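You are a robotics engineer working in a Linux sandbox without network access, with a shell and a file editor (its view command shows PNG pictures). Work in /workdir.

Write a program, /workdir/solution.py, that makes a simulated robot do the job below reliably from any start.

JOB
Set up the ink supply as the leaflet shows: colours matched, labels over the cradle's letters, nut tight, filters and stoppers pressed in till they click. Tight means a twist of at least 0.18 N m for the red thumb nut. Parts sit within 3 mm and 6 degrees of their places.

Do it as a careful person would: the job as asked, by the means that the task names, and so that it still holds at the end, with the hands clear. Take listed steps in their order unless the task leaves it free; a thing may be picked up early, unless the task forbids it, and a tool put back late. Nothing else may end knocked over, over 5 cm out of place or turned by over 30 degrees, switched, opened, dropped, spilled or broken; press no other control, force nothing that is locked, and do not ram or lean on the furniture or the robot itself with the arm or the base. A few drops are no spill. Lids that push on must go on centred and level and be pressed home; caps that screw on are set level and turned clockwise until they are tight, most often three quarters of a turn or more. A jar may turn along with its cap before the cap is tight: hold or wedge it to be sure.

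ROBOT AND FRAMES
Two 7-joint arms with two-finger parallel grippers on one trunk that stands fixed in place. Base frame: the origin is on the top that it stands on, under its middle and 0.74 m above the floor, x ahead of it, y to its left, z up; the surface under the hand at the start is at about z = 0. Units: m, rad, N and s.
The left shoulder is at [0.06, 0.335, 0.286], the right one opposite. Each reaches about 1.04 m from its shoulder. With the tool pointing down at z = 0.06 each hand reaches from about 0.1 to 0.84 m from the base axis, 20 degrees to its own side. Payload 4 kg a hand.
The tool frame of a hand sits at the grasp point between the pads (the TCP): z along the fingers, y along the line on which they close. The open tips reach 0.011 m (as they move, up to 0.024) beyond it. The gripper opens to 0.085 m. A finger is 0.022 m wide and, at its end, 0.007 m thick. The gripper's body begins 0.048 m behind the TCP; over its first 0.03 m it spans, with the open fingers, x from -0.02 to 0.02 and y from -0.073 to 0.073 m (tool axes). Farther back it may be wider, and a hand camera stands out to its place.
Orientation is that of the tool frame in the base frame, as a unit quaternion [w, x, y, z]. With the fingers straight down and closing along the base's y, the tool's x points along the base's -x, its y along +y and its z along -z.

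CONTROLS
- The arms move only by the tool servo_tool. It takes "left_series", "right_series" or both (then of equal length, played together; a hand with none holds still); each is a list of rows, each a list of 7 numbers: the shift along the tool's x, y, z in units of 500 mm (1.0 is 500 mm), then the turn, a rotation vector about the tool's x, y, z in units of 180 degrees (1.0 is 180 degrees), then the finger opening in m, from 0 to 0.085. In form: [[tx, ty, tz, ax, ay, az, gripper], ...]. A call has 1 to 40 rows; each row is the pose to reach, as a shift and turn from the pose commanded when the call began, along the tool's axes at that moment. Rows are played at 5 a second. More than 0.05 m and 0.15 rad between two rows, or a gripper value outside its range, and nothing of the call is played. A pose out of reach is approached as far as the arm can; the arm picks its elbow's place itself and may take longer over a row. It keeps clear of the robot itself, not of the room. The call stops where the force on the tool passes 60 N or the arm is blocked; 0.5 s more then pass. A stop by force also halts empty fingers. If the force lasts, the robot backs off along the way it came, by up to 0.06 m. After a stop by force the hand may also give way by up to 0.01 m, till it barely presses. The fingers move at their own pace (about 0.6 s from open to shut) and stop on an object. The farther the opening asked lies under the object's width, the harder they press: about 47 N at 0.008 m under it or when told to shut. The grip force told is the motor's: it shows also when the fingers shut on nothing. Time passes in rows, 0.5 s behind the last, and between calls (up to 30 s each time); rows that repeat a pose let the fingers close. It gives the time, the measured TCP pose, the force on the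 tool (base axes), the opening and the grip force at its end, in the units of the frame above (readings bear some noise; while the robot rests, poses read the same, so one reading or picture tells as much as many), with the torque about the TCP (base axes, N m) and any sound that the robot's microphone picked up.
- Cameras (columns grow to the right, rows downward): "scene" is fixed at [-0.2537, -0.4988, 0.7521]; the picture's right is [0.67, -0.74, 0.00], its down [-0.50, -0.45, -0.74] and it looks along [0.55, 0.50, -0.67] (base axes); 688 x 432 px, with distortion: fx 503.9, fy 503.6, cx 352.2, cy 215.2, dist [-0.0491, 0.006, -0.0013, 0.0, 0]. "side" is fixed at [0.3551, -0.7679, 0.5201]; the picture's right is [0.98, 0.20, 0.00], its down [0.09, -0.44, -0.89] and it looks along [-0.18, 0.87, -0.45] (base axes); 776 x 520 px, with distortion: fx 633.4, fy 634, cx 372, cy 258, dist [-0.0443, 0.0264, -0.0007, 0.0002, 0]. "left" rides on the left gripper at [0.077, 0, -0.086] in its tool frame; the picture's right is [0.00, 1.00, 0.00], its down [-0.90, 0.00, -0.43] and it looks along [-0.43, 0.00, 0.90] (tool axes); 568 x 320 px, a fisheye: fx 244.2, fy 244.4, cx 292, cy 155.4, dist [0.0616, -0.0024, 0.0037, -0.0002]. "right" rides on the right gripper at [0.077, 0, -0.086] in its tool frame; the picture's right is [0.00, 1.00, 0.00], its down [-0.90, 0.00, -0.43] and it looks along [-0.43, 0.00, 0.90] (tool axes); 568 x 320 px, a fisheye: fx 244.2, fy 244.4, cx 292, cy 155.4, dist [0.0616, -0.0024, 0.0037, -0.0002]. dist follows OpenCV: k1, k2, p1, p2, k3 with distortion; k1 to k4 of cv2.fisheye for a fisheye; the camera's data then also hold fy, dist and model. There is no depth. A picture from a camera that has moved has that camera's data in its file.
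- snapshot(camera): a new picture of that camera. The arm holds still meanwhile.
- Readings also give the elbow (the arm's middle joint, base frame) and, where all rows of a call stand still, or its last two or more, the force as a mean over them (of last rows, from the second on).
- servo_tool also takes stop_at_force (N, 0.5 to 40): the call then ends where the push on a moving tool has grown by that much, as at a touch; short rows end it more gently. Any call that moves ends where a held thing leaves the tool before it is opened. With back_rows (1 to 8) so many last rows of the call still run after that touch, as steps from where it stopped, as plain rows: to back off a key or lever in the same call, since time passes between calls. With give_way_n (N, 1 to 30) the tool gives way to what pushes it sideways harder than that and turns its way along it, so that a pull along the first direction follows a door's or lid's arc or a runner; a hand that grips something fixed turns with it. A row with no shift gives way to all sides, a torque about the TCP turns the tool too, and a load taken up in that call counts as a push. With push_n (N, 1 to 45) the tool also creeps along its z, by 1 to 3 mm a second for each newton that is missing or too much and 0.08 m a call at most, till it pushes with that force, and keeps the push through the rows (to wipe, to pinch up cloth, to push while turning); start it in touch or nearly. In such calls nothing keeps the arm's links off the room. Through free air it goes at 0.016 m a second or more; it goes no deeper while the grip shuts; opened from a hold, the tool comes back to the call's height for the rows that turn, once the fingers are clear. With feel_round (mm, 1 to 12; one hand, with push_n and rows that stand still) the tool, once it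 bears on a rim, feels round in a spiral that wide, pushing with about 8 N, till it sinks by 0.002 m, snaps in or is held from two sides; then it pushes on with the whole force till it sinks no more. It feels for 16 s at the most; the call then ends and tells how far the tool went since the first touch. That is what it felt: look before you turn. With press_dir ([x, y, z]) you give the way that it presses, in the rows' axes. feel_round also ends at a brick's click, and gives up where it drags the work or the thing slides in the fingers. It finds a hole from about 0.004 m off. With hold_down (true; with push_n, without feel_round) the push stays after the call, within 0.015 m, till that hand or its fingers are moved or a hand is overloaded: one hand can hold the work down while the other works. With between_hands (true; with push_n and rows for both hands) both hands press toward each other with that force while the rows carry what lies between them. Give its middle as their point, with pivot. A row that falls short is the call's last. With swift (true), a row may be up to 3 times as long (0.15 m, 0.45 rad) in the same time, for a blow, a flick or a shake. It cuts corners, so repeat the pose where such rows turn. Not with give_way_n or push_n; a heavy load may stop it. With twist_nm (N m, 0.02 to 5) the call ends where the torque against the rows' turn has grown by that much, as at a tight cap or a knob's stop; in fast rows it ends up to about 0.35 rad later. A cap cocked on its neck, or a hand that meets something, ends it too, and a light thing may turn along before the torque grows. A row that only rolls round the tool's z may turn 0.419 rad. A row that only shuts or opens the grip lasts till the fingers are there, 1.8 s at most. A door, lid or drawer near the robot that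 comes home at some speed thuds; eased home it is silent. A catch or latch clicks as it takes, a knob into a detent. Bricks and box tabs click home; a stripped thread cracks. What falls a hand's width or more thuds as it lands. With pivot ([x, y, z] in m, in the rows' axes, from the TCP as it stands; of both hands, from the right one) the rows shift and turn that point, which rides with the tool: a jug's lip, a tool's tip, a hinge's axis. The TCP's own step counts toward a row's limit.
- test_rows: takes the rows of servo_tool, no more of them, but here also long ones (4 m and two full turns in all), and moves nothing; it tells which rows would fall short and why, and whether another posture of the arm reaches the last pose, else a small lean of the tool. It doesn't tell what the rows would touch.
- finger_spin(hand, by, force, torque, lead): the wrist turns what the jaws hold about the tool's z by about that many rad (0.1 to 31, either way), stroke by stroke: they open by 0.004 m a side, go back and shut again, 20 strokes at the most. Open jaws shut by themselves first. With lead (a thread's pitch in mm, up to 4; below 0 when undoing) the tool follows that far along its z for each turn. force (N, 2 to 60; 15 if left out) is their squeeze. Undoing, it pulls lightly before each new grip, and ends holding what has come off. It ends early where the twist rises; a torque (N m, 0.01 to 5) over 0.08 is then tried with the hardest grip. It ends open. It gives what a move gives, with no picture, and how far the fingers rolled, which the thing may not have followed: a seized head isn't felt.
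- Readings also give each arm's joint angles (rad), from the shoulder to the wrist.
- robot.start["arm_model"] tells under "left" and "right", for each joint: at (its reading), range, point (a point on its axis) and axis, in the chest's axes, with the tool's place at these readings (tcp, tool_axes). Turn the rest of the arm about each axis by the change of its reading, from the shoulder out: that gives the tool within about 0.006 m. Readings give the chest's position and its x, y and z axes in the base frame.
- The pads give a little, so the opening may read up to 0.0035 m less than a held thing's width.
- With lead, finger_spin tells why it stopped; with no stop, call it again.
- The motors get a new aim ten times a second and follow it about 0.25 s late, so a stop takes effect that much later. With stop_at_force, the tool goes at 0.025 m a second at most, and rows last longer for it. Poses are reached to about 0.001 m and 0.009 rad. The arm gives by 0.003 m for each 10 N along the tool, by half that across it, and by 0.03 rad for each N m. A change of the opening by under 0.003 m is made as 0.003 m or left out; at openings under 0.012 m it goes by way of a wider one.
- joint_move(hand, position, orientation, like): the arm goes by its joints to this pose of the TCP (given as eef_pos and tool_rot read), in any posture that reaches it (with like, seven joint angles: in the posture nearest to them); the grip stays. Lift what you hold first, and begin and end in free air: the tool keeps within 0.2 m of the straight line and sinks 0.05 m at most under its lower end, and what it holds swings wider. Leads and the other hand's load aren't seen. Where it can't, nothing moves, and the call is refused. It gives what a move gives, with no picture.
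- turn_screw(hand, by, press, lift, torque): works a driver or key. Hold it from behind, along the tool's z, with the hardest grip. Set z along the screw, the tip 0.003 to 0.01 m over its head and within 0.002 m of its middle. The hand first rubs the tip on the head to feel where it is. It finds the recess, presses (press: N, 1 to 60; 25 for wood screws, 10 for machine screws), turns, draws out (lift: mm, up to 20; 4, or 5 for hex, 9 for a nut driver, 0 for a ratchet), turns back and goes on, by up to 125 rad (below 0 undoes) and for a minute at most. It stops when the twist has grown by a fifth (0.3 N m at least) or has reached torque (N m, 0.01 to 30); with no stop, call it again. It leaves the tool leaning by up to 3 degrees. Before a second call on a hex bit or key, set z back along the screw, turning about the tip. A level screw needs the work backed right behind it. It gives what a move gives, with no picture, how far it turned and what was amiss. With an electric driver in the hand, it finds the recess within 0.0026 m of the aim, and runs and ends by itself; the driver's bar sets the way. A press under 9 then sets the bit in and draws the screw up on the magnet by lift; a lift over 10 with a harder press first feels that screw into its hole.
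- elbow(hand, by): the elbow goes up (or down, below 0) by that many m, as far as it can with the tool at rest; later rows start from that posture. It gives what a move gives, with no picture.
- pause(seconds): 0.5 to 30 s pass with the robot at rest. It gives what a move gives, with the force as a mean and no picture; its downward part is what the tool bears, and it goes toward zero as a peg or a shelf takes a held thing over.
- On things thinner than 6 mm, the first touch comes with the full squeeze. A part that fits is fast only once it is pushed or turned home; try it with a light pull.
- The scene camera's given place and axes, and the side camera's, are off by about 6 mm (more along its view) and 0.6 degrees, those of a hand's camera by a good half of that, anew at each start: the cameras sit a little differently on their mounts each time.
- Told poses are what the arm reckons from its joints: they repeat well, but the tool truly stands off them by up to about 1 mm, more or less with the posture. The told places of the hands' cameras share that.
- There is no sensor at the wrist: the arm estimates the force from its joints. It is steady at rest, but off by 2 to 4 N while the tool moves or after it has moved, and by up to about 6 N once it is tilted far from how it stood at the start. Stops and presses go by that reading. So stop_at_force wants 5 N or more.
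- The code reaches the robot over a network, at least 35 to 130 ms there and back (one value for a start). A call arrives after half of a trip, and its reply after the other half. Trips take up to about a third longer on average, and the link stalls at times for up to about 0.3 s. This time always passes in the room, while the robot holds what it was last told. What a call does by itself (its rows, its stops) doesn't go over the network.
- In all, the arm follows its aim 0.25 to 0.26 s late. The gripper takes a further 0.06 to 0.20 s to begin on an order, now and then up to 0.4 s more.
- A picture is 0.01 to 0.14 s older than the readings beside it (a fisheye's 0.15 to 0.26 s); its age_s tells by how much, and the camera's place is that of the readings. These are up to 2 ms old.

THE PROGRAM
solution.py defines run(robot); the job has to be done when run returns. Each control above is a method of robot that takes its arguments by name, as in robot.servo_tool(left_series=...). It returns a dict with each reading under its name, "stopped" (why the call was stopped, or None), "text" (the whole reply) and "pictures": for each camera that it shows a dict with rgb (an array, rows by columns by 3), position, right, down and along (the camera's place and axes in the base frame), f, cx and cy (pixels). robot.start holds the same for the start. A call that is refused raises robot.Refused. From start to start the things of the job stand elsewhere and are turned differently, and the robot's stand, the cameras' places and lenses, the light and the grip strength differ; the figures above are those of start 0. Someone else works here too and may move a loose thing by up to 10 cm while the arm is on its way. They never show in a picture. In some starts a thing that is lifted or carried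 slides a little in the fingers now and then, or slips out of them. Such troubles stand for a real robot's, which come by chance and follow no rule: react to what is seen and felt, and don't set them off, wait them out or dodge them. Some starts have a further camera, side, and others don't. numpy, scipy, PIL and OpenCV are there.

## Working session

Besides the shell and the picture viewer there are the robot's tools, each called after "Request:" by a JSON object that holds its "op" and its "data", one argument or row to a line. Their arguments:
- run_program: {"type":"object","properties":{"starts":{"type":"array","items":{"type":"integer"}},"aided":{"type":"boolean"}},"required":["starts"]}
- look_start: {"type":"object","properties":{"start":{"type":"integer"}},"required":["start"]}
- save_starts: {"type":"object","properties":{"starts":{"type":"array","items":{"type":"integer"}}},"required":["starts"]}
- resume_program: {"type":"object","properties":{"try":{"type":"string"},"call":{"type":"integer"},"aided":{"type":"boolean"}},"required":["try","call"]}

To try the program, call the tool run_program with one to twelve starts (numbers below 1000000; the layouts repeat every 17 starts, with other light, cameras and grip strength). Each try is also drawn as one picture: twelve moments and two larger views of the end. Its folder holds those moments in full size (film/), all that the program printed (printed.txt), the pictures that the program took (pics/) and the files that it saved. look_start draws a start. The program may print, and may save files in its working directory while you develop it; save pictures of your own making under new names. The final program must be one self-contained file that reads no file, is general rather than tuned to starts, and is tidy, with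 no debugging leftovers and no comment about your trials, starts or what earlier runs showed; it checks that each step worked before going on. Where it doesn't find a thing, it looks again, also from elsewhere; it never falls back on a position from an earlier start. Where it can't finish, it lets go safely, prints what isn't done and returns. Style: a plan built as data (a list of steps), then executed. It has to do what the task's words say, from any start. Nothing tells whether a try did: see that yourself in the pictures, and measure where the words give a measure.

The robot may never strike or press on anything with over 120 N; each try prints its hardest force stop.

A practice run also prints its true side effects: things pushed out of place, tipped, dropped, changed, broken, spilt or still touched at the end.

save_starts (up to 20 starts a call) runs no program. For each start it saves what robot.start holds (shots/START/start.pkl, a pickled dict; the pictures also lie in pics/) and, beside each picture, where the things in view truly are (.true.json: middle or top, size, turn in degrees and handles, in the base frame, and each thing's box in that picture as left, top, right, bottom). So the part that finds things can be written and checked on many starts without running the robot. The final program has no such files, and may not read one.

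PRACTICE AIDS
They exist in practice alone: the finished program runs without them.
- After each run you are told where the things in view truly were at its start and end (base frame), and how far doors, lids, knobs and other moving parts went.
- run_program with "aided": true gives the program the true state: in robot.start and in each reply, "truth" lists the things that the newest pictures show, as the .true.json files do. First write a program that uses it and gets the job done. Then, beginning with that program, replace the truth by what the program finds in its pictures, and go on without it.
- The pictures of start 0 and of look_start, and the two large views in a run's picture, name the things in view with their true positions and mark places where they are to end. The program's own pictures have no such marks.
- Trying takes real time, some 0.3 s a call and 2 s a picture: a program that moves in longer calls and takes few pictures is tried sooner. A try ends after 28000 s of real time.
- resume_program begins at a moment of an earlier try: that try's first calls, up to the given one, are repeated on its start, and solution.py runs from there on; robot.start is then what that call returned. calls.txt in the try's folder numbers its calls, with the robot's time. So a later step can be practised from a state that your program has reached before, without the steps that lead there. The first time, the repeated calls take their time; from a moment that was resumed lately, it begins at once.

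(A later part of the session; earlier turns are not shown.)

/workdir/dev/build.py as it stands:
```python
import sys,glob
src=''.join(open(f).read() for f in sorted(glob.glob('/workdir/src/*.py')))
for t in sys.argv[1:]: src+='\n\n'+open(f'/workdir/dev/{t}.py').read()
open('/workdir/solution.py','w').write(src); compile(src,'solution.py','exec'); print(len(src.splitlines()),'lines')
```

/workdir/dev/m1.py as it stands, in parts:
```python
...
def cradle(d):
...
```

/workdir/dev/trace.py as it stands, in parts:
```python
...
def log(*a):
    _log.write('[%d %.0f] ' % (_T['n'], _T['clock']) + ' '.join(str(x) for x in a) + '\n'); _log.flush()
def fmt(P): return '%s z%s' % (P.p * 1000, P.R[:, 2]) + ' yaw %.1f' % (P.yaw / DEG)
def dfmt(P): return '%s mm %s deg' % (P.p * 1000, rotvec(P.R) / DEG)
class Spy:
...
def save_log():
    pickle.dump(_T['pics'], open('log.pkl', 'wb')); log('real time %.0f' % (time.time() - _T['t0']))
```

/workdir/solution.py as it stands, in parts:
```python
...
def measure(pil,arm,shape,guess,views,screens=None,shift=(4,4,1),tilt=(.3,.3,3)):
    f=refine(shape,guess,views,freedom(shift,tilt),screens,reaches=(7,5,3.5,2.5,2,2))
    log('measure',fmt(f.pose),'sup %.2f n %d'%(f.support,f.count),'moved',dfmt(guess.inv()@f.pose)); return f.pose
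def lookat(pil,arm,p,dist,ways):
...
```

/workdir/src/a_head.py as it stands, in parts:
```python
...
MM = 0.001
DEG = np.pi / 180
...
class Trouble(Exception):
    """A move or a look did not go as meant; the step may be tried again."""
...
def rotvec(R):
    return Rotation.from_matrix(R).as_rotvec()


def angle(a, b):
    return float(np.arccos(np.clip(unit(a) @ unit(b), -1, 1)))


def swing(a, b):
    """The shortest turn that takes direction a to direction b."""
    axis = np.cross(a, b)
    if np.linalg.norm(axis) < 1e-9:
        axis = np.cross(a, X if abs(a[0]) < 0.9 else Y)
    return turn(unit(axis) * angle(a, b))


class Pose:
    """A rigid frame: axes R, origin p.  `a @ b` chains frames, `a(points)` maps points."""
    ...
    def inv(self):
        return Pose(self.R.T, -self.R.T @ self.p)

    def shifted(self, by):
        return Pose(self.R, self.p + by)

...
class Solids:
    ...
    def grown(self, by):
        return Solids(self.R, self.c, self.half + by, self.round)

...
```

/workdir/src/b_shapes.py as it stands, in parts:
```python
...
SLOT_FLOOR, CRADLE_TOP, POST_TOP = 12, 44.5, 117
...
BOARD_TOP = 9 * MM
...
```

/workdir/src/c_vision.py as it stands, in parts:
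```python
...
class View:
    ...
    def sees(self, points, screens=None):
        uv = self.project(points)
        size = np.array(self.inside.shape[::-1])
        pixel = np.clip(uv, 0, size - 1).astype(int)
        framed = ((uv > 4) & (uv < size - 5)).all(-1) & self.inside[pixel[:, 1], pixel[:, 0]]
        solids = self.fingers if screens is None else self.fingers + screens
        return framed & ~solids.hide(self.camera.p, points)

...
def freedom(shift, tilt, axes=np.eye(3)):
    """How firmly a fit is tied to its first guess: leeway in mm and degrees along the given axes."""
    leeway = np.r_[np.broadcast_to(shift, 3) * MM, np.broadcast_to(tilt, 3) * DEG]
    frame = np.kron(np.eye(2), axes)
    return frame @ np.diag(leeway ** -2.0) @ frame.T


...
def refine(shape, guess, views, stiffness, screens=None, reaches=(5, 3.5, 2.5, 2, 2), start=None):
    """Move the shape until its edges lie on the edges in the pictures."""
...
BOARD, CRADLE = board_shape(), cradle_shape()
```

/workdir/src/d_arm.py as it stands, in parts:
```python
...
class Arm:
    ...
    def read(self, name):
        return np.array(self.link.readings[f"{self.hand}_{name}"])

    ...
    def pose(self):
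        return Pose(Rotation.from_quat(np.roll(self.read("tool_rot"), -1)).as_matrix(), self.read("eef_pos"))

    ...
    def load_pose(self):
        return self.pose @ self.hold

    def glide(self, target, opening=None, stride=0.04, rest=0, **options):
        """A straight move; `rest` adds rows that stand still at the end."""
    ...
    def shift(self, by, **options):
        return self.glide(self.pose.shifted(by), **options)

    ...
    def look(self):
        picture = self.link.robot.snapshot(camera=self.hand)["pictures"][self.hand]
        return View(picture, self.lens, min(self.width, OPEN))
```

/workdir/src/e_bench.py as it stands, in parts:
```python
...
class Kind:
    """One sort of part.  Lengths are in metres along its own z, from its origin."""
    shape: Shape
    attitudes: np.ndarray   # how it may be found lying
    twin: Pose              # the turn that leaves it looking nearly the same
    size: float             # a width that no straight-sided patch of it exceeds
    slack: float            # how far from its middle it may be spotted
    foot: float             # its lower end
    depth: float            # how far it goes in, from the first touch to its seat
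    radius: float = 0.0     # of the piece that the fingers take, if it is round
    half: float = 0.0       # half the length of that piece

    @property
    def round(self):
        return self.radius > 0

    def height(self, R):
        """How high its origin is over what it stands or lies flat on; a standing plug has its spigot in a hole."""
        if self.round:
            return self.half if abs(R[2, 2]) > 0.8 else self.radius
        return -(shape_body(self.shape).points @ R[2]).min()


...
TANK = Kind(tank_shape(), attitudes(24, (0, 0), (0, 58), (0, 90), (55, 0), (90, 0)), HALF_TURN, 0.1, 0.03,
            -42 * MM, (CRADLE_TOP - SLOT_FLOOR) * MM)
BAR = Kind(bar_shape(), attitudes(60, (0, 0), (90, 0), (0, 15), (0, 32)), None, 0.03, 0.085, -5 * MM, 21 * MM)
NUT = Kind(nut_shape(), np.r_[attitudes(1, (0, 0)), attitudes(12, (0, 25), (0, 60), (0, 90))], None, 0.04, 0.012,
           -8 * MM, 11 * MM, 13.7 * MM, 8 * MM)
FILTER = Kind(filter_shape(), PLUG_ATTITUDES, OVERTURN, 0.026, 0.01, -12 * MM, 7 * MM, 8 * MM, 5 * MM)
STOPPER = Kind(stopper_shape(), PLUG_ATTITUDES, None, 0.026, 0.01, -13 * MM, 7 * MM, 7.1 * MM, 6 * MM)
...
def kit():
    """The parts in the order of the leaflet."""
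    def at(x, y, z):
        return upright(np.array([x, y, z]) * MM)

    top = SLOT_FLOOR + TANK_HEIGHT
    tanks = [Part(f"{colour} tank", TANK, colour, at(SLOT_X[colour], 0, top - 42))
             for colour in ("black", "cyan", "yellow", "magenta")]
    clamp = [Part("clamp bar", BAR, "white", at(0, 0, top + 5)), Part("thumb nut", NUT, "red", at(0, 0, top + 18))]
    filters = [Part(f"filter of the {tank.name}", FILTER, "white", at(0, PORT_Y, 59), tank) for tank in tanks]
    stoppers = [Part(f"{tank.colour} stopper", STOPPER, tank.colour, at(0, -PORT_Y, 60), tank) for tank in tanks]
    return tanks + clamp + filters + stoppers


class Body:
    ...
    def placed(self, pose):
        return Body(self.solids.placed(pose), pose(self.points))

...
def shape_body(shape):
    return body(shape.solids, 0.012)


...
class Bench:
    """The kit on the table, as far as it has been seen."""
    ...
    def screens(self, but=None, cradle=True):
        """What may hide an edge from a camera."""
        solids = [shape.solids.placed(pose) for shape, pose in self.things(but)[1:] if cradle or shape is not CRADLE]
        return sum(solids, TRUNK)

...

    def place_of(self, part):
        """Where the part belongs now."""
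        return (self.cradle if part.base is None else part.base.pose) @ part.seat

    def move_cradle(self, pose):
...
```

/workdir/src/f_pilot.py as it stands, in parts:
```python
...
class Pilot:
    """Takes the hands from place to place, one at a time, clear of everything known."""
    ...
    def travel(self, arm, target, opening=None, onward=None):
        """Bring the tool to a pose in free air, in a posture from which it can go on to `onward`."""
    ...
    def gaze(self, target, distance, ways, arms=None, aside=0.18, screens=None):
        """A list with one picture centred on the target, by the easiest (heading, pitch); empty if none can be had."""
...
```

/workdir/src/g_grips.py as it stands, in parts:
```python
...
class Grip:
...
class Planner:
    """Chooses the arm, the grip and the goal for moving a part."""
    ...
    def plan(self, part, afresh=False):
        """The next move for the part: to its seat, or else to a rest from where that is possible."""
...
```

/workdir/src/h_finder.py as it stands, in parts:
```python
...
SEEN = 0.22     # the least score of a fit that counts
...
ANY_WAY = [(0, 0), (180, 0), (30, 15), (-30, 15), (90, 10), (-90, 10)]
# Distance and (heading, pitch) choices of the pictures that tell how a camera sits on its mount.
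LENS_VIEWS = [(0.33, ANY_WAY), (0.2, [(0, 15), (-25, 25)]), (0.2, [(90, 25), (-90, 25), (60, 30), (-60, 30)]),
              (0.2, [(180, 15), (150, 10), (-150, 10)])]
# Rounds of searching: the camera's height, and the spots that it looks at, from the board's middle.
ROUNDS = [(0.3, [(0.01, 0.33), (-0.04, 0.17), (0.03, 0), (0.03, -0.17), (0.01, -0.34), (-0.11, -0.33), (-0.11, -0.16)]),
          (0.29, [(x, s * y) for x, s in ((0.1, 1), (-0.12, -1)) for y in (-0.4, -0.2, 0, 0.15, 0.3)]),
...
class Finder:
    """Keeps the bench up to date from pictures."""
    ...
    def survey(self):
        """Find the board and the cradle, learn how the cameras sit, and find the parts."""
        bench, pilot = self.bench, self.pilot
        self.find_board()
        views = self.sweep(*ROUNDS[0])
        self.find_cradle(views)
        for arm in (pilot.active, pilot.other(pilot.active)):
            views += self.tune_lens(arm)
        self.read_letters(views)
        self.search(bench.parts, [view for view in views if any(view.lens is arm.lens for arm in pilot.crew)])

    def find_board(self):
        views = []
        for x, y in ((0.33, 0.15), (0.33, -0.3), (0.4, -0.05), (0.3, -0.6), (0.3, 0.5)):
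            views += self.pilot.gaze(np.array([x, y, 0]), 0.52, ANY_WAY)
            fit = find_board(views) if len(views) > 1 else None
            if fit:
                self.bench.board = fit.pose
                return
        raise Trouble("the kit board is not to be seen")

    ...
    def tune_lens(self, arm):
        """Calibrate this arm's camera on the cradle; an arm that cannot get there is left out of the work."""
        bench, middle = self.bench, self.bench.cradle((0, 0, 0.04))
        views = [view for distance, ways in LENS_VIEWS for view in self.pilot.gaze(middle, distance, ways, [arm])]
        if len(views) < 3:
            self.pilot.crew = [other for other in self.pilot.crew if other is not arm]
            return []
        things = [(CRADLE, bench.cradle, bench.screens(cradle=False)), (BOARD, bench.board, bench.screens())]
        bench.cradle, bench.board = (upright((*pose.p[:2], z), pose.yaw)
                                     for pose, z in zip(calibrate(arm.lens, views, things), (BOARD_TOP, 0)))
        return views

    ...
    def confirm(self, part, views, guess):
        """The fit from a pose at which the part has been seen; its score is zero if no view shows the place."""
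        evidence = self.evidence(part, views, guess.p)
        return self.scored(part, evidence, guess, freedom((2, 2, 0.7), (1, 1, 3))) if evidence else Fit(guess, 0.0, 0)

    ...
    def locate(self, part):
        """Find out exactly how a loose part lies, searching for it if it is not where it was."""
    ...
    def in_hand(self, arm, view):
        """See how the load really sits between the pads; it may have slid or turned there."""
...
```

```bash
cd /workdir && cat > src/i_fitter.py <<'E'


# ---------------------------------------------------------------- handling the parts

HOVER = 0.04        # the hand takes its last look from this far over a grip
SQUEEZE = 0.008     # the fingers are sent this far under a part's width
TOUCH = 7           # newtons that count as a touch
TIGHT = 0.3         # the twist, in N m, to which the nut is driven


class Fitter:
    """Does the steps of the leaflet.  Each of them checks its own work and may be tried again."""

    def __init__(self, robot):
        self.bench = Bench()
        self.pilot = Pilot(robot, self.bench)
        self.finder = Finder(self.pilot, self.bench)
        self.planner = Planner(self.pilot, self.bench)

    def fetch(self, part):
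        """Get the part into a hand in a grip that it can be fitted in, by way of rests if need be."""
        for _ in range(5):
            if not self.pilot.carrier:
                self.finder.locate(part)
            move = self.planner.plan(part)
            if not self.pilot.carrier:
                self.pick(part, move)
            if move.final:
                return move
            self.put_down(part, move)
        raise Trouble(f"the {part.name} cannot be taken in a way that lets it be fitted")

    def pick(self, part, move):
        arm, grip = move.arm, move.grip
        tool = move.start @ grip.tool
        self.pilot.travel(arm, tool.shifted(HOVER * Z), grip.opening, tool)
        fit = self.finder.confirm(part, [arm.look()], move.start)
        if 0 < fit.support < 0.5 * SEEN:
            raise Trouble(f"the {part.name} is no longer where it was")
        tool = tool.shifted(fit.pose.p - move.start.p)
        arm.glide(tool.shifted(0.022 * Z))
        if not self.reach(arm, tool):
            raise Trouble(f"the fingers met something on their way to the {part.name}")
        arm.grip(grip.width - SQUEEZE, rest=3)
        arm.load, arm.grasp, part.pose = part, grip, None
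        arm.hold = grip.tool.inv().shifted(arm.pose.inv()(tool.p) * [1, 0, 1])
        if arm.holds:
            arm.shift(HOVER * Z, stride=0.01)
        self.check_hold(arm)

    @staticmethod
    def reach(arm, tool, stride=0.003):
        """Move the tool up to a pose, stopping at a touch; whether it got there."""
        arm.glide(tool, stride=stride, stop_at_force=TOUCH)
        return arm.pose.gap(tool)[0] < 3 * MM

    @staticmethod
    def check_hold(arm):
        if not arm.holds:
            raise Trouble(f"the {arm.load.name} is not in the fingers")

    def let_go(self, arm, opening=None):
        """Open the fingers and draw them up off the load, which stays where it is."""
        part, part.pose, arm.load = arm.load, arm.load_pose, None
        arm.grip(opening or arm.grasp.opening, rest=2)
        arm.shift(HOVER * Z, stride=0.01, rest=3)

    def put_down(self, part, move):
        arm = move.arm
        tool = move.goal @ arm.hold.inv()
        self.pilot.travel(arm, tool.shifted(HOVER * Z), None, tool)
        self.check_hold(arm)
        arm.glide(tool, stride=0.003, stop_at_force=TOUCH)
        self.let_go(arm)

    def aim(self, arm, part, seat, gap):
        """Bring the load straight over its seat, its foot `gap` short of the first touch, by what the camera sees."""
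        for _ in range(4):
            self.check_hold(arm)
            view = arm.look()
            self.finder.in_hand(arm, view)
            goal = self.finder.base_in(view, arm) @ seat
            if part.kind.round:
                goal = Pose(swing(arm.load_pose.R[:, 2], goal.R[:, 2]) @ arm.load_pose.R, goal.p)
            over = goal.shifted(Z * (part.kind.depth + gap))
            error = over.p - arm.load_pose.p
            if np.hypot(*error[:2]) < 0.5 * MM and abs(error[2]) < 2 * MM and over.gap(arm.load_pose)[1] < part.kind.skew:
                break
            arm.glide(over @ arm.hold.inv(), stride=0.01, rest=3)
        return goal

    def offer(self, part):
        """Fetch the part and hold it just over its seat; returns the arm, and the seat as its camera sees it."""
        move = self.fetch(part)
        arm, seat = move.arm, self.bench.base_of(part).inv() @ move.goal
        tool = move.goal @ arm.hold.inv()
        gap = max(POST_TOP * MM + BOARD_TOP + 0.012 - (move.goal.p[2] + part.kind.foot + part.kind.depth), 0.012)
        self.pilot.travel(arm, tool.shifted(Z * (part.kind.depth + gap)), None, tool)
        goal = self.aim(arm, part, seat, gap)
        arm.glide(goal.shifted(Z * (part.kind.depth + 3 * MM)) @ arm.hold.inv(), stride=0.005, stop_at_force=TOUCH, rest=3)
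        return arm, self.aim(arm, part, seat, 3 * MM)

    def lower(self, arm, goal):
        """Lower the load till it touches; how far short of the goal it then is."""
        short = arm.load_pose.p[2] - goal.p[2]
        arm.shift(-Z * (short + 2 * MM), stride=0.0015 if short < 0.02 else 0.003, stop_at_force=TOUCH)
        self.check_hold(arm)
        return arm.load_pose.p[2] - goal.p[2]

    def set_in(self, part):
        """A tank into its slot, or the bar over the post."""
        arm, goal = self.offer(part)
        if self.lower(arm, goal) > 3 * MM:
            raise Trouble(f"the {part.name} caught on its way down")
        self.let_go(arm)
        self.check_seated(arm, part, goal)

    def check_seated(self, arm, part, goal):
        fit = self.finder.confirm(part, [arm.look()], goal)
        part.pose, part.fitted = fit.pose, True
E
python3 - <<'E'
s=open('/workdir/src/e_bench.py').read()
s=s.replace('''    def place_of(self, part):
        """Where the part belongs now."""
        return (self.cradle if part.base is None else part.base.pose) @ part.seat
''','''    def base_of(self, part):
        return self.cradle if part.base is None else part.base.pose

    def place_of(self, part):
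        """Where the part belongs now."""
        return self.base_of(part) @ part.seat
''')
s=s.replace('''    def height(self, R):''','''    @property
    def skew(self):
        """How far it may be turned out of line when it goes in."""
        return (2.5 if self.round else 0.6) * DEG

    def height(self, R):''')
open('/workdir/src/e_bench.py','w').write(s)
s=open('/workdir/src/h_finder.py').read()
s+='''
    def base_in(self, view, arm):
        """The pose, as this view shows it, of the cradle or tank that the arm's load goes into."""
        bench, part = self.bench, arm.load
        load = part.kind.shape.solids.grown(1.5 * MM).placed(arm.load_pose)
        fit = refine(CRADLE, bench.cradle, [view], freedom((2, 2, 0.7), (0.15, 0.15, 1)), bench.screens(cradle=False) + load,
                     (7, 5, 3.5, 2.5, 2, 2))
        if part.base is None:
            return fit.pose
        guess = fit.pose @ bench.cradle.inv() @ part.base.pose
        return refine(TANK.shape, guess, [view], freedom((0.8, 0.8, 0.4), (0.2, 0.2, 0.7)), bench.screens(part.base) + load,
                      (4, 3, 2, 2)).pose
'''
s=s.replace('''              (0.2, [(180, 15), (150, 10), (-150, 10)])]''','''              (0.2, [(180, 15), (150, 10), (-150, 10)])]
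LENS_VIEWS_AFAR = [(0.2, [(heading + aside, pitch) for pitch in (35, 48) for aside in (0, 12, -12)])
                   for heading in (-90, -50, -130, 90, 50, 130)]''')
s=s.replace('''        views = [view for distance, ways in LENS_VIEWS for view in self.pilot.gaze(middle, distance, ways, [arm])]
''','''        views = []
        for distance, ways in LENS_VIEWS + LENS_VIEWS_AFAR:
            views += self.pilot.gaze(middle, distance, ways, [arm]) if len(views) < 4 else []
''')
open('/workdir/src/h_finder.py','w').write(s)
E
cat > dev/expbase.py <<'E'
def dump(F,name):
    b,pil=F.bench,F.pilot; d=lambda P:None if P is None else (P.R,P.p)
    pickle.dump(dict(n=_T['n'],board=d(b.board),cradle=d(b.cradle),parts=[(d(p.pose),p.fitted) for p in b.parts],
        arms=[(a.lens.error,a.lens.gains,a.opening,b.parts.index(a.load) if a.load else None,d(a.hold),a.grasp and (d(a.grasp.tool),a.grasp.width,a.grasp.cost,a.grasp.final)) for a in pil.arms],
        crew=[pil.arms.index(a) for a in pil.crew],active=pil.arms.index(pil.active),start=_T['start']),open('s_%s.pkl'%name,'wb')); log('DUMPED',name,'call',_T['n'])
def restore(robot,path):
    s=pickle.load(open(path,'rb')); u=lambda x:None if x is None else Pose(*x); _T['start']=s['start']
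    robot.start={**s['start'],**robot.start}; robot.last=robot.start
    F=Fitter(robot); b,pil=F.bench,F.pilot; b.board,b.cradle=u(s['board']),u(s['cradle'])
    for p,(P,f) in zip(b.parts,s['parts']): p.pose,p.fitted=u(P),f
    for a,(e,g,o,l,h,G) in zip(pil.arms,s['arms']):
        a.lens.error,a.lens.gains,a.opening,a.load,a.hold=e,g,o,None if l is None else b.parts[l],u(h); a.grasp=G and Grip(u(G[0]),*G[1:])
    pil.active=pil.arms[s['active']]; pil.crew=[pil.arms[k] for k in s['crew']]; _T['n']=s['n']
    return F
def truths(name):
    T=_T['pics'][-1]['truth'] if _T['pics'] else None
    if not T: return []
    T=T if isinstance(T,list) else T['things']
    return [t for t in T if name in t['name']]
def tname(part):
    return {TANK:part.colour+' ink',BAR:'clamp bar',NUT:'nut',FILTER:'filter',STOPPER:part.colour+' stopper'}[part.kind]
def terr(part,pose):
    T=truths(tname(part))
    if not T or pose is None: return ''
    pts=shape_body(part.kind.shape).points; m=pose((pts.max(0)+pts.min(0))/2)
    t=min(T,key=lambda t:np.linalg.norm(t['centre']-m)); return 'ERR %s tilt %s/%.0f'%(((m-t['centre'])*1000).round(1),t['tilt'],angle(pose.R[:,2],Z)/DEG)
def wrap(cls,name,after,before=None):
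    f=getattr(cls,name); static=isinstance(cls.__dict__[name],staticmethod)
    def g(*a,**k):
        x=before(*a,**k) if before else None
        t=time.time(); r=f(*a,**k); _T['dt']=time.time()-t
        after(r,x,*a,**k); return r
    setattr(cls,name,staticmethod(g) if static else g)
wrap(Finder,'tune_lens',lambda r,x,s,arm:log('lens',arm.hand,len(r),arm.lens.error[:3]*1000,arm.lens.error[3:]/DEG,'cradle',fmt(s.bench.cradle)))
wrap(Finder,'read_letters',lambda r,x,s,v:log('letters: cradle',fmt(s.bench.cradle),[(t['centre'],t['yaw']) for t in truths('cradle')]))
wrap(Finder,'search',lambda r,x,s,w,v=None:log('search %.0fs:'%_T['dt'],[(p.name[:9],None if p.pose is None else (p.pose.p*1000).round().astype(int).tolist()) for p in s.bench.parts if not p.fitted]))
wrap(Finder,'locate',lambda r,x,s,p:log('located',p.name,fmt(p.pose),terr(p,p.pose)))
wrap(Finder,'confirm',lambda r,x,s,p,v,g:len(v)==1 and log('confirm',p.name,'%.2f n %d'%(r.support,r.count),'moved',(r.pose.p-g.p)*1000,rotvec(r.pose.R@g.R.T)/DEG,terr(p,r.pose)))
wrap(Finder,'in_hand',lambda r,x,s,arm,v:log('in_hand %.2f n %d'%(r.support,r.count),'moved',(arm.hold.p-x.p)*1000,rotvec(arm.hold.R@x.R.T)/DEG,terr(arm.load,r.pose)),lambda s,arm,v:arm.hold)
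wrap(Finder,'base_in',lambda r,x,s,v,arm:log('base_in moved',(r.p-x.p)*1000,rotvec(r.R@x.R.T)/DEG,'load rel',dfmt((r@arm.load.seat).inv()@arm.load_pose)),lambda s,v,arm:s.bench.base_of(arm.load))
wrap(Planner,'plan',lambda r,x,s,p,*a,**k:log('plan %.0fs'%_T['dt'],p.name,r.arm.hand,'cost %.1f final %d lean %.0f'%(r.cost,r.final,angle(r.grip.tool.R[:,2],-Z)/DEG),'w',r.grip.width,'goal',fmt(r.goal)))
wrap(Fitter,'lower',lambda r,x,*a:log('lower: short %.1f'%(r*1000)))
def run(robot):
    _T['start']={k:v for k,v in robot.start.items() if k!='pictures'}
    try: _run(Spy(robot))
    except Exception: log(traceback.format_exc())
    save_log()
E
cat > dev/exp4.py <<'E'
def retry(F,fn,*a):
    for k in range(4):
        try: return fn(*a)
        except Trouble as e:
            log('TROUBLE',e)
            arm=F.pilot.carrier
            if arm and not arm.holds: arm.load=None; arm.grip(0.05)
            if F.pilot.active: F.pilot.active.shift(0.04*Z)
    raise Trouble('gave up')
def _run(robot):
    F=Fitter(robot); F.finder.survey(); dump(F,'survey')
    for k,p in enumerate(F.bench.parts[:5]):
        retry(F,F.set_in,p); dump(F,'p%d'%k)
    retry(F,F.offer,F.bench.parts[5]); dump(F,'nut')
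E
python3 dev/build.py trace expbase exp4 dbg; cat > dev/lg.sh <<'E'
#!/bin/bash
# lg.sh RUN [tail] [width]
grep -v -E "^\[[0-9 ]+\]  +(snap|joint.*\] *$|servo [lr]  p .* w [0-9.]+ *$)" /workdir/runs/$1*/log.txt | cut -c1-${3:-200} | tail -${2:-60}
E
```

```text
1936 lines
```

Request:
{"op": "run_program", "data": {
  "starts": [20,26,17],
  "aided": true
}}

```text
start 20: the program ran to its end; ended at 629 s after 243 calls; force stops 0; side effects: ink tank black is still touched; picture: runs/016_start20/film.png
truly, at the start (base frame, m): ink tank cradle middle [0.449, -0.117, 0.068], turned 80.0 degrees; cyan ink tank middle [0.401, 0.155, 0.057], turned 85.0 degrees; magenta ink tank middle [0.31, 0.071, 0.057], turned 136.0 degrees; yellow ink tank middle [0.448, 0.042, 0.057], turned -132.0 degrees; black ink tank middle [0.31, 0.005, 0.057], turned 81.0 degrees; clamp bar middle [0.475, -0.36, 0.023], turned -90.0 degrees; cyan stopper middle [0.201, -0.336, 0.007], turned 27.0 degrees; air filter middle [0.319, -0.128, 0.017], turned 162.0 degrees; magenta stopper middle [0.285, -0.486, 0.007], turned 29.0 degrees; air filter middle [0.437, -0.3, 0.017], turned 96.0 degrees; yellow stopper middle [0.242, -0.428, 0.016], turned 142.0 degrees; air filter middle [0.378, -0.367, 0.017], turned -52.0 degrees; black stopper middle [0.224, -0.505, 0.007], turned -120.0 degrees; air filter middle [0.384, -0.432, 0.017], turned 171.0 degrees; red thumb nut middle [0.355, -0.174, 0.017], turned 46.0 degrees; ink supply leaflet middle [0.634, -0.157, 0.133], turned -91.0 degrees
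truly, at the end (base frame, m): ink tank cradle middle [0.449, -0.117, 0.068], turned 80.0 degrees; cyan ink tank middle [0.401, 0.155, 0.057], turned 86.0 degrees; magenta ink tank middle [0.31, 0.071, 0.057], turned 136.0 degrees; yellow ink tank middle [0.448, 0.042, 0.057], turned -132.0 degrees; black ink tank middle [0.461, -0.043, 0.142], turned 80.0 degrees; clamp bar middle [0.475, -0.36, 0.023], turned -90.0 degrees; cyan stopper middle [0.201, -0.336, 0.007], turned 27.0 degrees; air filter middle [0.319, -0.127, 0.017], turned 79.0 degrees; magenta stopper middle [0.285, -0.486, 0.007], turned 29.0 degrees; air filter middle [0.438, -0.3, 0.017], turned 14.0 degrees; yellow stopper middle [0.243, -0.427, 0.016], turned 61.0 degrees; air filter middle [0.379, -0.366, 0.017], turned 31.0 degrees; black stopper middle [0.224, -0.505, 0.007], turned -120.0 degrees; air filter middle [0.384, -0.431, 0.017], turned 89.0 degrees; red thumb nut middle [0.355, -0.174, 0.017], turned 46.0 degrees; ink supply leaflet middle [0.634, -0.157, 0.133], turned -91.0 degrees

start 26: the program ran to its end; ended at 397 s after 142 calls; force stops 0; side effects: none; picture: runs/016_start26/film.png
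truly, at the start (base frame, m): ink tank cradle middle [0.387, -0.167, 0.068], turned 16.0 degrees; cyan ink tank middle [0.456, 0.127, 0.057], turned -5.0 degrees; magenta ink tank middle [0.34, 0.125, 0.057], turned -115.0 degrees; yellow ink tank middle [0.449, 0.031, 0.057], turned 9.0 degrees; black ink tank middle [0.334, 0.053, 0.057], turned -128.0 degrees; clamp bar middle [0.475, -0.36, 0.023], turned -90.0 degrees; cyan stopper middle [0.241, -0.338, 0.016], turned -177.0 degrees; air filter middle [0.368, -0.404, 0.017], turned -171.0 degrees; magenta stopper middle [0.207, -0.421, 0.007], turned -120.0 degrees; air filter middle [0.335, -0.342, 0.024], turned 90.0 degrees; yellow stopper middle [0.279, -0.485, 0.007], turned 18.0 degrees; air filter middle [0.361, -0.294, 0.018], turned 13.0 degrees; black stopper middle [0.184, -0.399, 0.007], turned -95.0 degrees; air filter middle [0.431, -0.378, 0.017], turned 127.0 degrees; red thumb nut middle [0.426, -0.295, 0.017], turned 24.0 degrees; ink supply leaflet middle [0.625, -0.103, 0.133], turned -89.0 degrees
truly, at the end (base frame, m): ink tank cradle middle [0.387, -0.167, 0.068], turned 16.0 degrees; cyan ink tank middle [0.494, 0.038, 0.033], turned 37.0 degrees; magenta ink tank middle [0.34, 0.125, 0.057], turned -115.0 degrees; yellow ink tank middle [0.448, 0.031, 0.057], turned 10.0 degrees; black ink tank middle [0.456, -0.148, 0.069], turned 16.0 degrees; clamp bar middle [0.475, -0.36, 0.023], turned -90.0 degrees; cyan stopper middle [0.241, -0.337, 0.016], turned 102.0 degrees; air filter middle [0.368, -0.405, 0.017], turned -88.0 degrees; magenta stopper middle [0.207, -0.421, 0.007], turned -120.0 degrees; air filter middle [0.335, -0.342, 0.024], turned 90.0 degrees; yellow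 stopper middle [0.279, -0.485, 0.007], turned 18.0 degrees; air filter middle [0.361, -0.294, 0.018], turned 13.0 degrees; black stopper middle [0.184, -0.399, 0.007], turned -95.0 degrees; air filter middle [0.432, -0.377, 0.017], turned 46.0 degrees; red thumb nut middle [0.426, -0.295, 0.017], turned 24.0 degrees; ink supply leaflet middle [0.625, -0.103, 0.133], turned -89.0 degrees

start 17: the program ran to its end; ended at 459 s after 171 calls; force stops 0; side effects: none; picture: runs/016_start17/film.png
truly, at the start (base frame, m): ink tank cradle middle [0.235, 0.091, 0.068], turned -18.0 degrees; cyan ink tank middle [0.282, 0.317, 0.057], turned -172.0 degrees; magenta ink tank middle [0.205, 0.31, 0.057], turned -90.0 degrees; yellow ink tank middle [0.36, 0.235, 0.057], turned -37.0 degrees; black ink tank middle [0.238, 0.254, 0.057], turned -91.0 degrees; clamp bar middle [0.375, -0.16, 0.023], turned -90.0 degrees; cyan stopper middle [0.1, -0.165, 0.007], turned 130.0 degrees; air filter middle [0.317, -0.031, 0.017], turned -98.0 degrees; magenta stopper middle [0.094, -0.232, 0.007], turned -116.0 degrees; air filter middle [0.217, -0.069, 0.018], turned 98.0 degrees; yellow stopper middle [0.175, -0.1, 0.022], turned 90.0 degrees; air filter middle [0.331, -0.195, 0.017], turned 97.0 degrees; black stopper middle [0.104, -0.198, 0.007], turned -28.0 degrees; air filter middle [0.251, -0.019, 0.017], turned 84.0 degrees; red thumb nut middle [0.398, -0.012, 0.017], turned -30.0 degrees; ink supply leaflet middle [0.534, 0.079, 0.133], turned -90.0 degrees
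truly, at the end (base frame, m): ink tank cradle middle [0.235, 0.091, 0.068], turned -18.0 degrees; cyan ink tank middle [0.282, 0.317, 0.057], turned -172.0 degrees; magenta ink tank middle [0.205, 0.31, 0.057], turned -90.0 degrees; yellow ink tank middle [0.36, 0.235, 0.057], turned -37.0 degrees; black ink tank middle [0.184, 0.244, 0.024], turned 164.0 degrees; clamp bar middle [0.375, -0.16, 0.023], turned -90.0 degrees; cyan stopper middle [0.1, -0.165, 0.007], turned 130.0 degrees; air filter middle [0.316, -0.031, 0.017], turned 179.0 degrees; magenta stopper middle [0.094, -0.232, 0.007], turned -116.0 degrees; air filter middle [0.217, -0.069, 0.018], turned 97.0 degrees; yellow stopper middle [0.175, -0.1, 0.022], turned 90.0 degrees; air filter middle [0.33, -0.195, 0.017], turned -180.0 degrees; black stopper middle [0.104, -0.198, 0.007], turned -28.0 degrees; air filter middle [0.25, -0.019, 0.017], turned 167.0 degrees; red thumb nut middle [0.398, -0.012, 0.017], turned -30.0 degrees; brown kit board middle [0.265, 0.05, 0.01], turned -90.0 degrees
```

```bash
cd /workdir && for r in 016_start20 016_start26 016_start17; do echo == $r; dev/lg.sh $r 45 210; done
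```

```text
== 016_start20
[214 593] in_hand 0.59 n 196 moved [-0.24 -0.14  0.09] [ 0.21 -0.2   0.25] ERR [-0.5 -1.3 -1.8] tilt 1/0
[214 593] base_in moved [-1.28  0.02 -0.05] [ 0.07  0.01 -0.23] load rel [ -0.87   0.9  116.46] mm [ 0.28  0.18 -0.08] deg
[216 600]    servo r {'stop_at_force': 7} p [462.7 -44.6 132.9] F [-2. -1.  1.] w 48.0   
[217 600] in_hand 0.58 n 196 moved [ 0.15 -0.04  0.08] [0.08 0.26 0.  ] ERR [-0.3 -0.6 -1.8] tilt 0/1
[217 600] base_in moved [-1.34 -0.29  0.25] [-0.02  0.09 -0.34] load rel [ 0.79 -0.84 35.12] mm [ 0.   -0.53  0.03] deg
[219 601] in_hand 0.54 n 196 moved [-0.07  0.04  0.03] [-0.1  -0.02  0.02] ERR [-0.6 -1.2 -1.6] tilt 1/1
[219 601] base_in moved [-1.44 -0.18  0.25] [ 0.06  0.07 -0.34] load rel [ 0.13  0.12 35.69] mm [-0.44 -0.14  0.5 ] deg
[221 603] in_hand 0.55 n 196 moved [-0.42 -0.01 -0.1 ] [ 0.02 -0.62 -0.1 ] ERR [-0.8 -1.7 -1.8] tilt 1/1
[221 603] base_in moved [-1.49 -0.44 -0.19] [-0.13  0.11 -0.33] load rel [-0.53  0.31 36.17] mm [-0.15  0.64  0.1 ] deg
[223 605] in_hand 0.54 n 196 moved [0.42 0.01 0.16] [-0.04  0.68  0.1 ] ERR [-0.2 -1.  -1.5] tilt 0/1
[223 605] base_in moved [-1.2   0.02  0.24] [-0.    0.07 -0.33] load rel [-0.12  0.08 34.82] mm [ 0.38 -0.35 -0.32] deg
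[225 608]    servo r {'stop_at_force': 7} p [462.6 -44.2 128.5] F [ 0. -1.  2.] w 48.0  {'stopped': 'stopped in row 4 (right hand): FORCE; the '} 
[225 608] lower: short 30.6
[225 608] TROUBLE the black tank caught on its way down
[226 609] plan 0s black tank right cost 0.0 final 1 lean 1 w 0.048 goal [462.2  -44.86  63.  ] z[0. 0. 1.] yaw 80.4
[228 611] in_hand 0.57 n 196 moved [ 0.11  0.06 -0.19] [-0.02 -0.1  -0.14] ERR [ 0.3 -0.8 -1.8] tilt 1/0
[228 611] base_in moved [-1.69 -0.39  0.09] [ 0.05  0.   -0.31] load rel [  1.23  -1.2  116.19] mm [-0.1  -0.08  0.69] deg
[230 612] in_hand 0.58 n 196 moved [-0.03 -0.05 -0.01] [ 0.08 -0.02  0.05] ERR [-0.3 -1.  -1.5] tilt 1/0
[230 612] base_in moved [-1.42 -0.05  0.05] [ 0.06 -0.01 -0.38] load rel [  0.34   0.81 117.81] mm [0.07 0.06 0.14] deg
[232 614] in_hand 0.58 n 196 moved [-0.17 -0.05  0.  ] [ 0.08 -0.22  0.06] ERR [-0.9 -0.8 -1.9] tilt 1/0
[232 614] base_in moved [-1.05  0.25 -0.2 ] [ 0.06  0.02 -0.01] load rel [ -1.01   0.16 116.88] mm [ 0.13  0.27 -0.77] deg
[234 616] in_hand 0.55 n 196 moved [ 0.19  0.07 -0.04] [-0.12  0.21 -0.08] ERR [-0.4 -0.5 -1.7] tilt 1/1
[234 616] base_in moved [-1.39  0.21 -0.12] [ 0.07  0.   -0.3 ] load rel [  0.71  -1.02 116.81] mm [-0.28 -0.27  0.5 ] deg
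[236 622]    servo r {'stop_at_force': 7} p [461.4 -45.  132.4] F [ 1. -2.  3.] w 48.0   
[237 622] in_hand 0.55 n 196 moved [-0.19 -0.07  0.24] [0.07 0.04 0.18] ERR [-0.6 -1.5 -1.3] tilt 1/0
[237 622] base_in moved [-1.17 -0.11  0.28] [ 0.01  0.08 -0.31] load rel [-0.38  0.48 34.47] mm [ 0.02 -0.03 -0.07] deg
[239 624] in_hand 0.54 n 196 moved [-0.22  0.02 -0.2 ] [-0.04 -0.52 -0.19] ERR [-0.6 -1.6 -1.4] tilt 1/0
[239 624] base_in moved [-1.24 -0.16  0.29] [-0.13  0.09 -0.33] load rel [-0.89  0.47 35.83] mm [-0.01  0.35  0.14] deg
[241 626] in_hand 0.54 n 196 moved [ 0.35 -0.05  0.15] [0.09 0.62 0.22] ERR [ 0.2 -0.9 -1.8] tilt 1/0
[241 626] base_in moved [-1.1   0.08  0.45] [ 0.11  0.05 -0.33] load rel [ 0.41 -0.04 34.83] mm [ 0.09 -0.03 -0.08] deg
[242 628]    servo r {'stop_at_force': 7} p [462.4 -44.1 128.3] F [ 1. -0.  1.] w 48.0  {'stopped': 'stopped in row 5 (right hand): FORCE; the '} 
[242 628] lower: short 30.1
[242 628] TROUBLE the black tank caught on its way down
[243 628] Traceback (most recent call last):
  File "solution.py", line 1906, in run
    try: _run(Spy(robot))
         ~~~~^^^^^^^^^^^^
  File "solution.py", line 1923, in _run
    retry(F,F.set_in,p); dump(F,'p%d'%k)
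    ~~~~~^^^^^^^^^^^^^^
  File "solution.py", line 1919, in retry
    raise Trouble('gave up')
<run_path>.Trouble: gave up

[243 628] real time 650
== 016_start26
[66 214] plan 0s black tank left cost 0.7 final 1 lean 0 w 0.048 goal [ 456.69 -146.7    63.  ] z[0. 0. 1.] yaw 15.9
[68 218] confirm black tank 0.56 n 219 moved [-0.93 -1.47 -1.99] [ 0.2  -0.26 -0.04] ERR [-1.6 -1.4 -1.2] tilt 0/0
[70 221]    servo l {'stop_at_force': 7} p [332.2  51.4  85.2] F [ 0. -0.  0.] w 60.4   
[76 238] in_hand 0.62 n 195 moved [ 0.23  0.   -0.38] [ 0.55  0.47 -0.02] ERR [ 1.3  0.9 -0.9] tilt 1/1
[76 238] base_in moved [-1.19 -0.68 -0.01] [-0.03 -0.09  0.26] load rel [  1.75  -0.85 116.98] mm [-0.48  0.66 -0.22] deg
[78 240] in_hand 0.63 n 195 moved [-0.03 -0.01  0.05] [0.   0.01 0.01] ERR [ 0.7  0.7 -1.8] tilt 1/0
[78 240] base_in moved [-1.34 -0.85 -0.07] [-0.12  0.04  0.25] load rel [ -0.47  -0.06 117.37] mm [ 0.02 -0.35 -0.12] deg
[79 245]    servo l {'stop_at_force': 7} p [ 455.6 -147.4  133.3] F [ 1. -1.  1.] w 47.9   
[80 245] in_hand 0.51 n 195 moved [ 0.57 -0.    0.45] [-0.08  1.48 -0.02] ERR [ 0.2  0.4 -1.4] tilt 0/1
[80 245] base_in moved [-0.92 -0.72  0.32] [-0.06 -0.06  0.31] load rel [-1.07 -0.26 34.28] mm [-0.1   1.61 -0.14] deg
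[82 247] in_hand 0.54 n 196 moved [-0.37 -0.11 -0.22] [ 0.18 -0.85  0.56] ERR [ 0.2  0.1 -1.2] tilt 2/1
[82 247] base_in moved [-1.19 -0.64  0.08] [ 0.   -0.08  0.3 ] load rel [ 1.28 -0.1  36.7 ] mm [ 0.02 -0.87 -0.23] deg
[84 249] in_hand 0.53 n 196 moved [-0.26  0.11 -0.25] [-0.15 -0.7  -0.22] ERR [ 0.4  0.5 -1.2] tilt 1/1
[84 249] base_in moved [-1.09 -0.74  0.41] [-0.04 -0.    0.31] load rel [-0.06 -0.37 35.33] mm [ 0.1  -0.6   0.07] deg
[86 250] in_hand 0.54 n 196 moved [ 0.15 -0.05 -0.05] [0.09 0.14 0.03] ERR [ 0.3  0.6 -1.3] tilt 0/0
[86 250] base_in moved [-1.01 -0.79  0.35] [-0.03 -0.04  0.29] load rel [ 0.09  1.08 35.29] mm [-0.17 -0.05 -0.05] deg
[88 256]    servo l {'stop_at_force': 7} p [ 456.6 -147.5   97.5] F [2. 3. 1.] w 47.9   
[88 256] lower: short -1.0
[91 259] confirm black tank 0.45 n 174 moved [ 0.59 -0.28 -1.51] [ 0.02 -0.08  0.07] ERR [ 0.1  0.6 -1.1] tilt 0/0
[91 259] DUMPED p0 call 91
[97 269] located cyan tank [454.78 126.07  51.68] z[0. 0. 1.] yaw -5.2 ERR [-1.2 -0.9  0.7] tilt 0/0
[97 269] plan 0s cyan tank left cost 0.2 final 1 lean 0 w 0.03 goal [ 317.58 -186.19   63.  ] z[0. 0. 1.] yaw 15.9
[99 272] confirm cyan tank 0.63 n 262 moved [ 0.19  1.18 -0.84] [ 0.11 -0.25 -0.04] ERR [-1.1  0.2 -0.2] tilt 0/0
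[101 275]    servo l {'stop_at_force': 7} p [454.7 127.   88. ] F [ 1. -1.  0.] w 41.9   
[104 280]    servo l  p [455.4 128.  245.7] F [0. 1. 2.] w 22.1  {'stopped': 'stopped in row 3 (left hand): the held thing left the tool; the commanded pose is now the ', 'heard': 'thud'} 
[104 280] TROUBLE the left hand fell short of its aim (stopped in row 3 (left hand): the held thing left the tool; the commanded pose is now the measured one)
[126 327] search 38s: [('cyan tank', [491, 41, 33]), ('yellow ta', [450, 32, 52]), ('magenta t', [341, 126, 52]), ('clamp bar', [475, -360, 23]), ('thumb nut', [426, -295, 17]), ('filter of', [367, -404, 17]), 
[131 341] located cyan tank [489.99  42.79  33.28] z[ 0.6 -0.8  0. ] yaw 37.2 ERR [-0.4  0.   0.3] tilt 90/90
[131 341] TROUBLE no way of moving the cyan tank is clear
[136 361] located cyan tank [490.14  42.58  32.99] z[ 0.6 -0.8  0. ] yaw 37.1 ERR [-0.2 -0.2 -0. ] tilt 90/90
[136 361] TROUBLE no way of moving the cyan tank is clear
[141 381] located cyan tank [490.18  43.04  32.92] z[ 0.6 -0.8  0. ] yaw 37.1 ERR [-0.2  0.3 -0.1] tilt 90/90
[141 381] TROUBLE no way of moving the cyan tank is clear
[142 397] Traceback (most recent call last):
  File "solution.py", line 1906, in run
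    try: _run(Spy(robot))
         ~~~~^^^^^^^^^^^^
  File "solution.py", line 1923, in _run
    retry(F,F.set_in,p); dump(F,'p%d'%k)
    ~~~~~^^^^^^^^^^^^^^
  File "solution.py", line 1919, in retry
    raise Trouble('gave up')
<run_path>.Trouble: gave up

[142 397] real time 419
== 016_start17
[44 120] lens right 4 [ 0.43 -2.65 -1.92] [0.05 0.07 0.04] cradle [233.36  90.43   9.  ] z[0. 0. 1.] yaw 161.8
[62 155] lens left 4 [ 2.44 -3.09  0.8 ] [-0.03  0.15  0.12] cradle [233.68  89.71   9.  ] z[0. 0. 1.] yaw 161.9
[62 155] letters: cradle [233.68  89.71   9.  ] z[0. 0. 1.] yaw -18.1 [([0.235, 0.091, 0.068], -18.0)]
[62 155] search 46s: [('black tan', [237, 255, 51]), ('cyan tank', [281, 317, 52]), ('yellow ta', [360, 234, 51]), ('magenta t', [205, 310, 52]), ('clamp bar', [374, -160, 23]), ('thumb nut', [398, -13, 17]), (
[62 155] DUMPED survey call 62
[72 205] located black tank [236.57 253.56  50.98] z[-0.  0.  1.] yaw -91.0 ERR [-1.4 -0.4 -0. ] tilt 0/0
[72 205] plan 0s black tank right cost 0.3 final 1 lean 0 w 0.048 goal [302.93  69.24  63.  ] z[0. 0. 1.] yaw -18.3
[76 211] confirm black tank 0.64 n 212 moved [-0.95 -1.37 -2.42] [0.58 0.4  0.1 ] ERR [-2.3 -1.9 -2.4] tilt 0/1
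[78 214]    servo r {'stop_at_force': 7} p [235.3 251.8  83.2] F [-1.  1.  1.] w 60.1   
[82 222]    joint r  p [271.2 197.1 246.9] F [-0.  2. -0.] w 39.9 q [ 1.14  0.67 -0.1   1.09  0.05  1.38  0.72] {'stopped': 'stopped (right hand): the held thing left the tool; the commanded pose is now the mea
[82 222] TROUBLE the right hand fell short of its aim (stopped (right hand): the held thing left the tool; the commanded pose is now the measured one)
[105 285] search 55s: [('black tan', [186, 219, 24]), ('cyan tank', [281, 317, 52]), ('yellow ta', [360, 234, 51]), ('magenta t', [205, 310, 52]), ('clamp bar', [374, -160, 23]), ('thumb nut', [398, -13, 17]), 
[110 302] located black tank [186.53 220.35  23.71] z[-0.99 -0.16  0.  ] yaw -23.8 ERR [-0.4  0.4 -0.3] tilt 90/90
[110 302] plan 5s black tank right cost 13.4 final 0 lean 90 w 0.048 goal [263.64 208.5   23.9 ] z[-0.99 -0.16  0.  ] yaw -23.8
[112 310] confirm black tank 0.47 n 213 moved [ 0.73 -0.08 -2.24] [ 0.01 -0.77 -0.35] ERR [ 0.3  0.4 -2.6] tilt 90/91
[114 313]    servo r {'stop_at_force': 7} p [187.8 219.5  33. ] F [-0.  0.  2.] w 60.1   
[118 321]    servo r {'stop_at_force': 7} p [263.3 209.   34.5] F [-1. -1.  1.] w 47.9   
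[126 337] located black tank [260.09 208.35  23.87] z[-0.99 -0.16 -0.  ] yaw -119.5 ERR [-2.8  0.4 -0.1] tilt 90/90
[126 337] plan 3s black tank right cost 4.6 final 0 lean 60 w 0.048 goal [263.64 208.5   51.  ] z[0. 0. 1.] yaw 180.0
[131 350] confirm black tank 0.00 n 212 moved [ 0.83 -0.54 -0.09] [ 0.06  0.33 -0.39] ERR [ 71.  -37.1  -0.2] tilt 90/90
[131 350] TROUBLE the black tank is no longer where it was
[161 426] search 64s: [('black tan', [189, 246, 23]), ('cyan tank', [281, 317, 52]), ('yellow ta', [360, 234, 51]), ('magenta t', [205, 310, 52]), ('clamp bar', [374, -160, 23]), ('thumb nut', [398, -13, 17]), 
[165 443] located black tank [188.85 244.72  23.43] z[-0.99 -0.16 -0.  ] yaw -101.6 ERR [-1.1 -0.2 -0.6] tilt 90/90
[165 443] TROUBLE no way of moving the black tank is clear
[170 453] located black tank [188.85 245.08  23.46] z[-0.99 -0.16 -0.  ] yaw 122.8 ERR [-1.1  0.1 -0.5] tilt 90/90
[170 453] TROUBLE no way of moving the black tank is clear
[171 459] Traceback (most recent call last):
  File "solution.py", line 1906, in run
    try: _run(Spy(robot))
         ~~~~^^^^^^^^^^^^
  File "solution.py", line 1923, in _run
    retry(F,F.set_in,p); dump(F,'p%d'%k)
    ~~~~~^^^^^^^^^^^^^^
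  File "solution.py", line 1919, in retry
    raise Trouble('gave up')
<run_path>.Trouble: gave up

[171 459] real time 444
```

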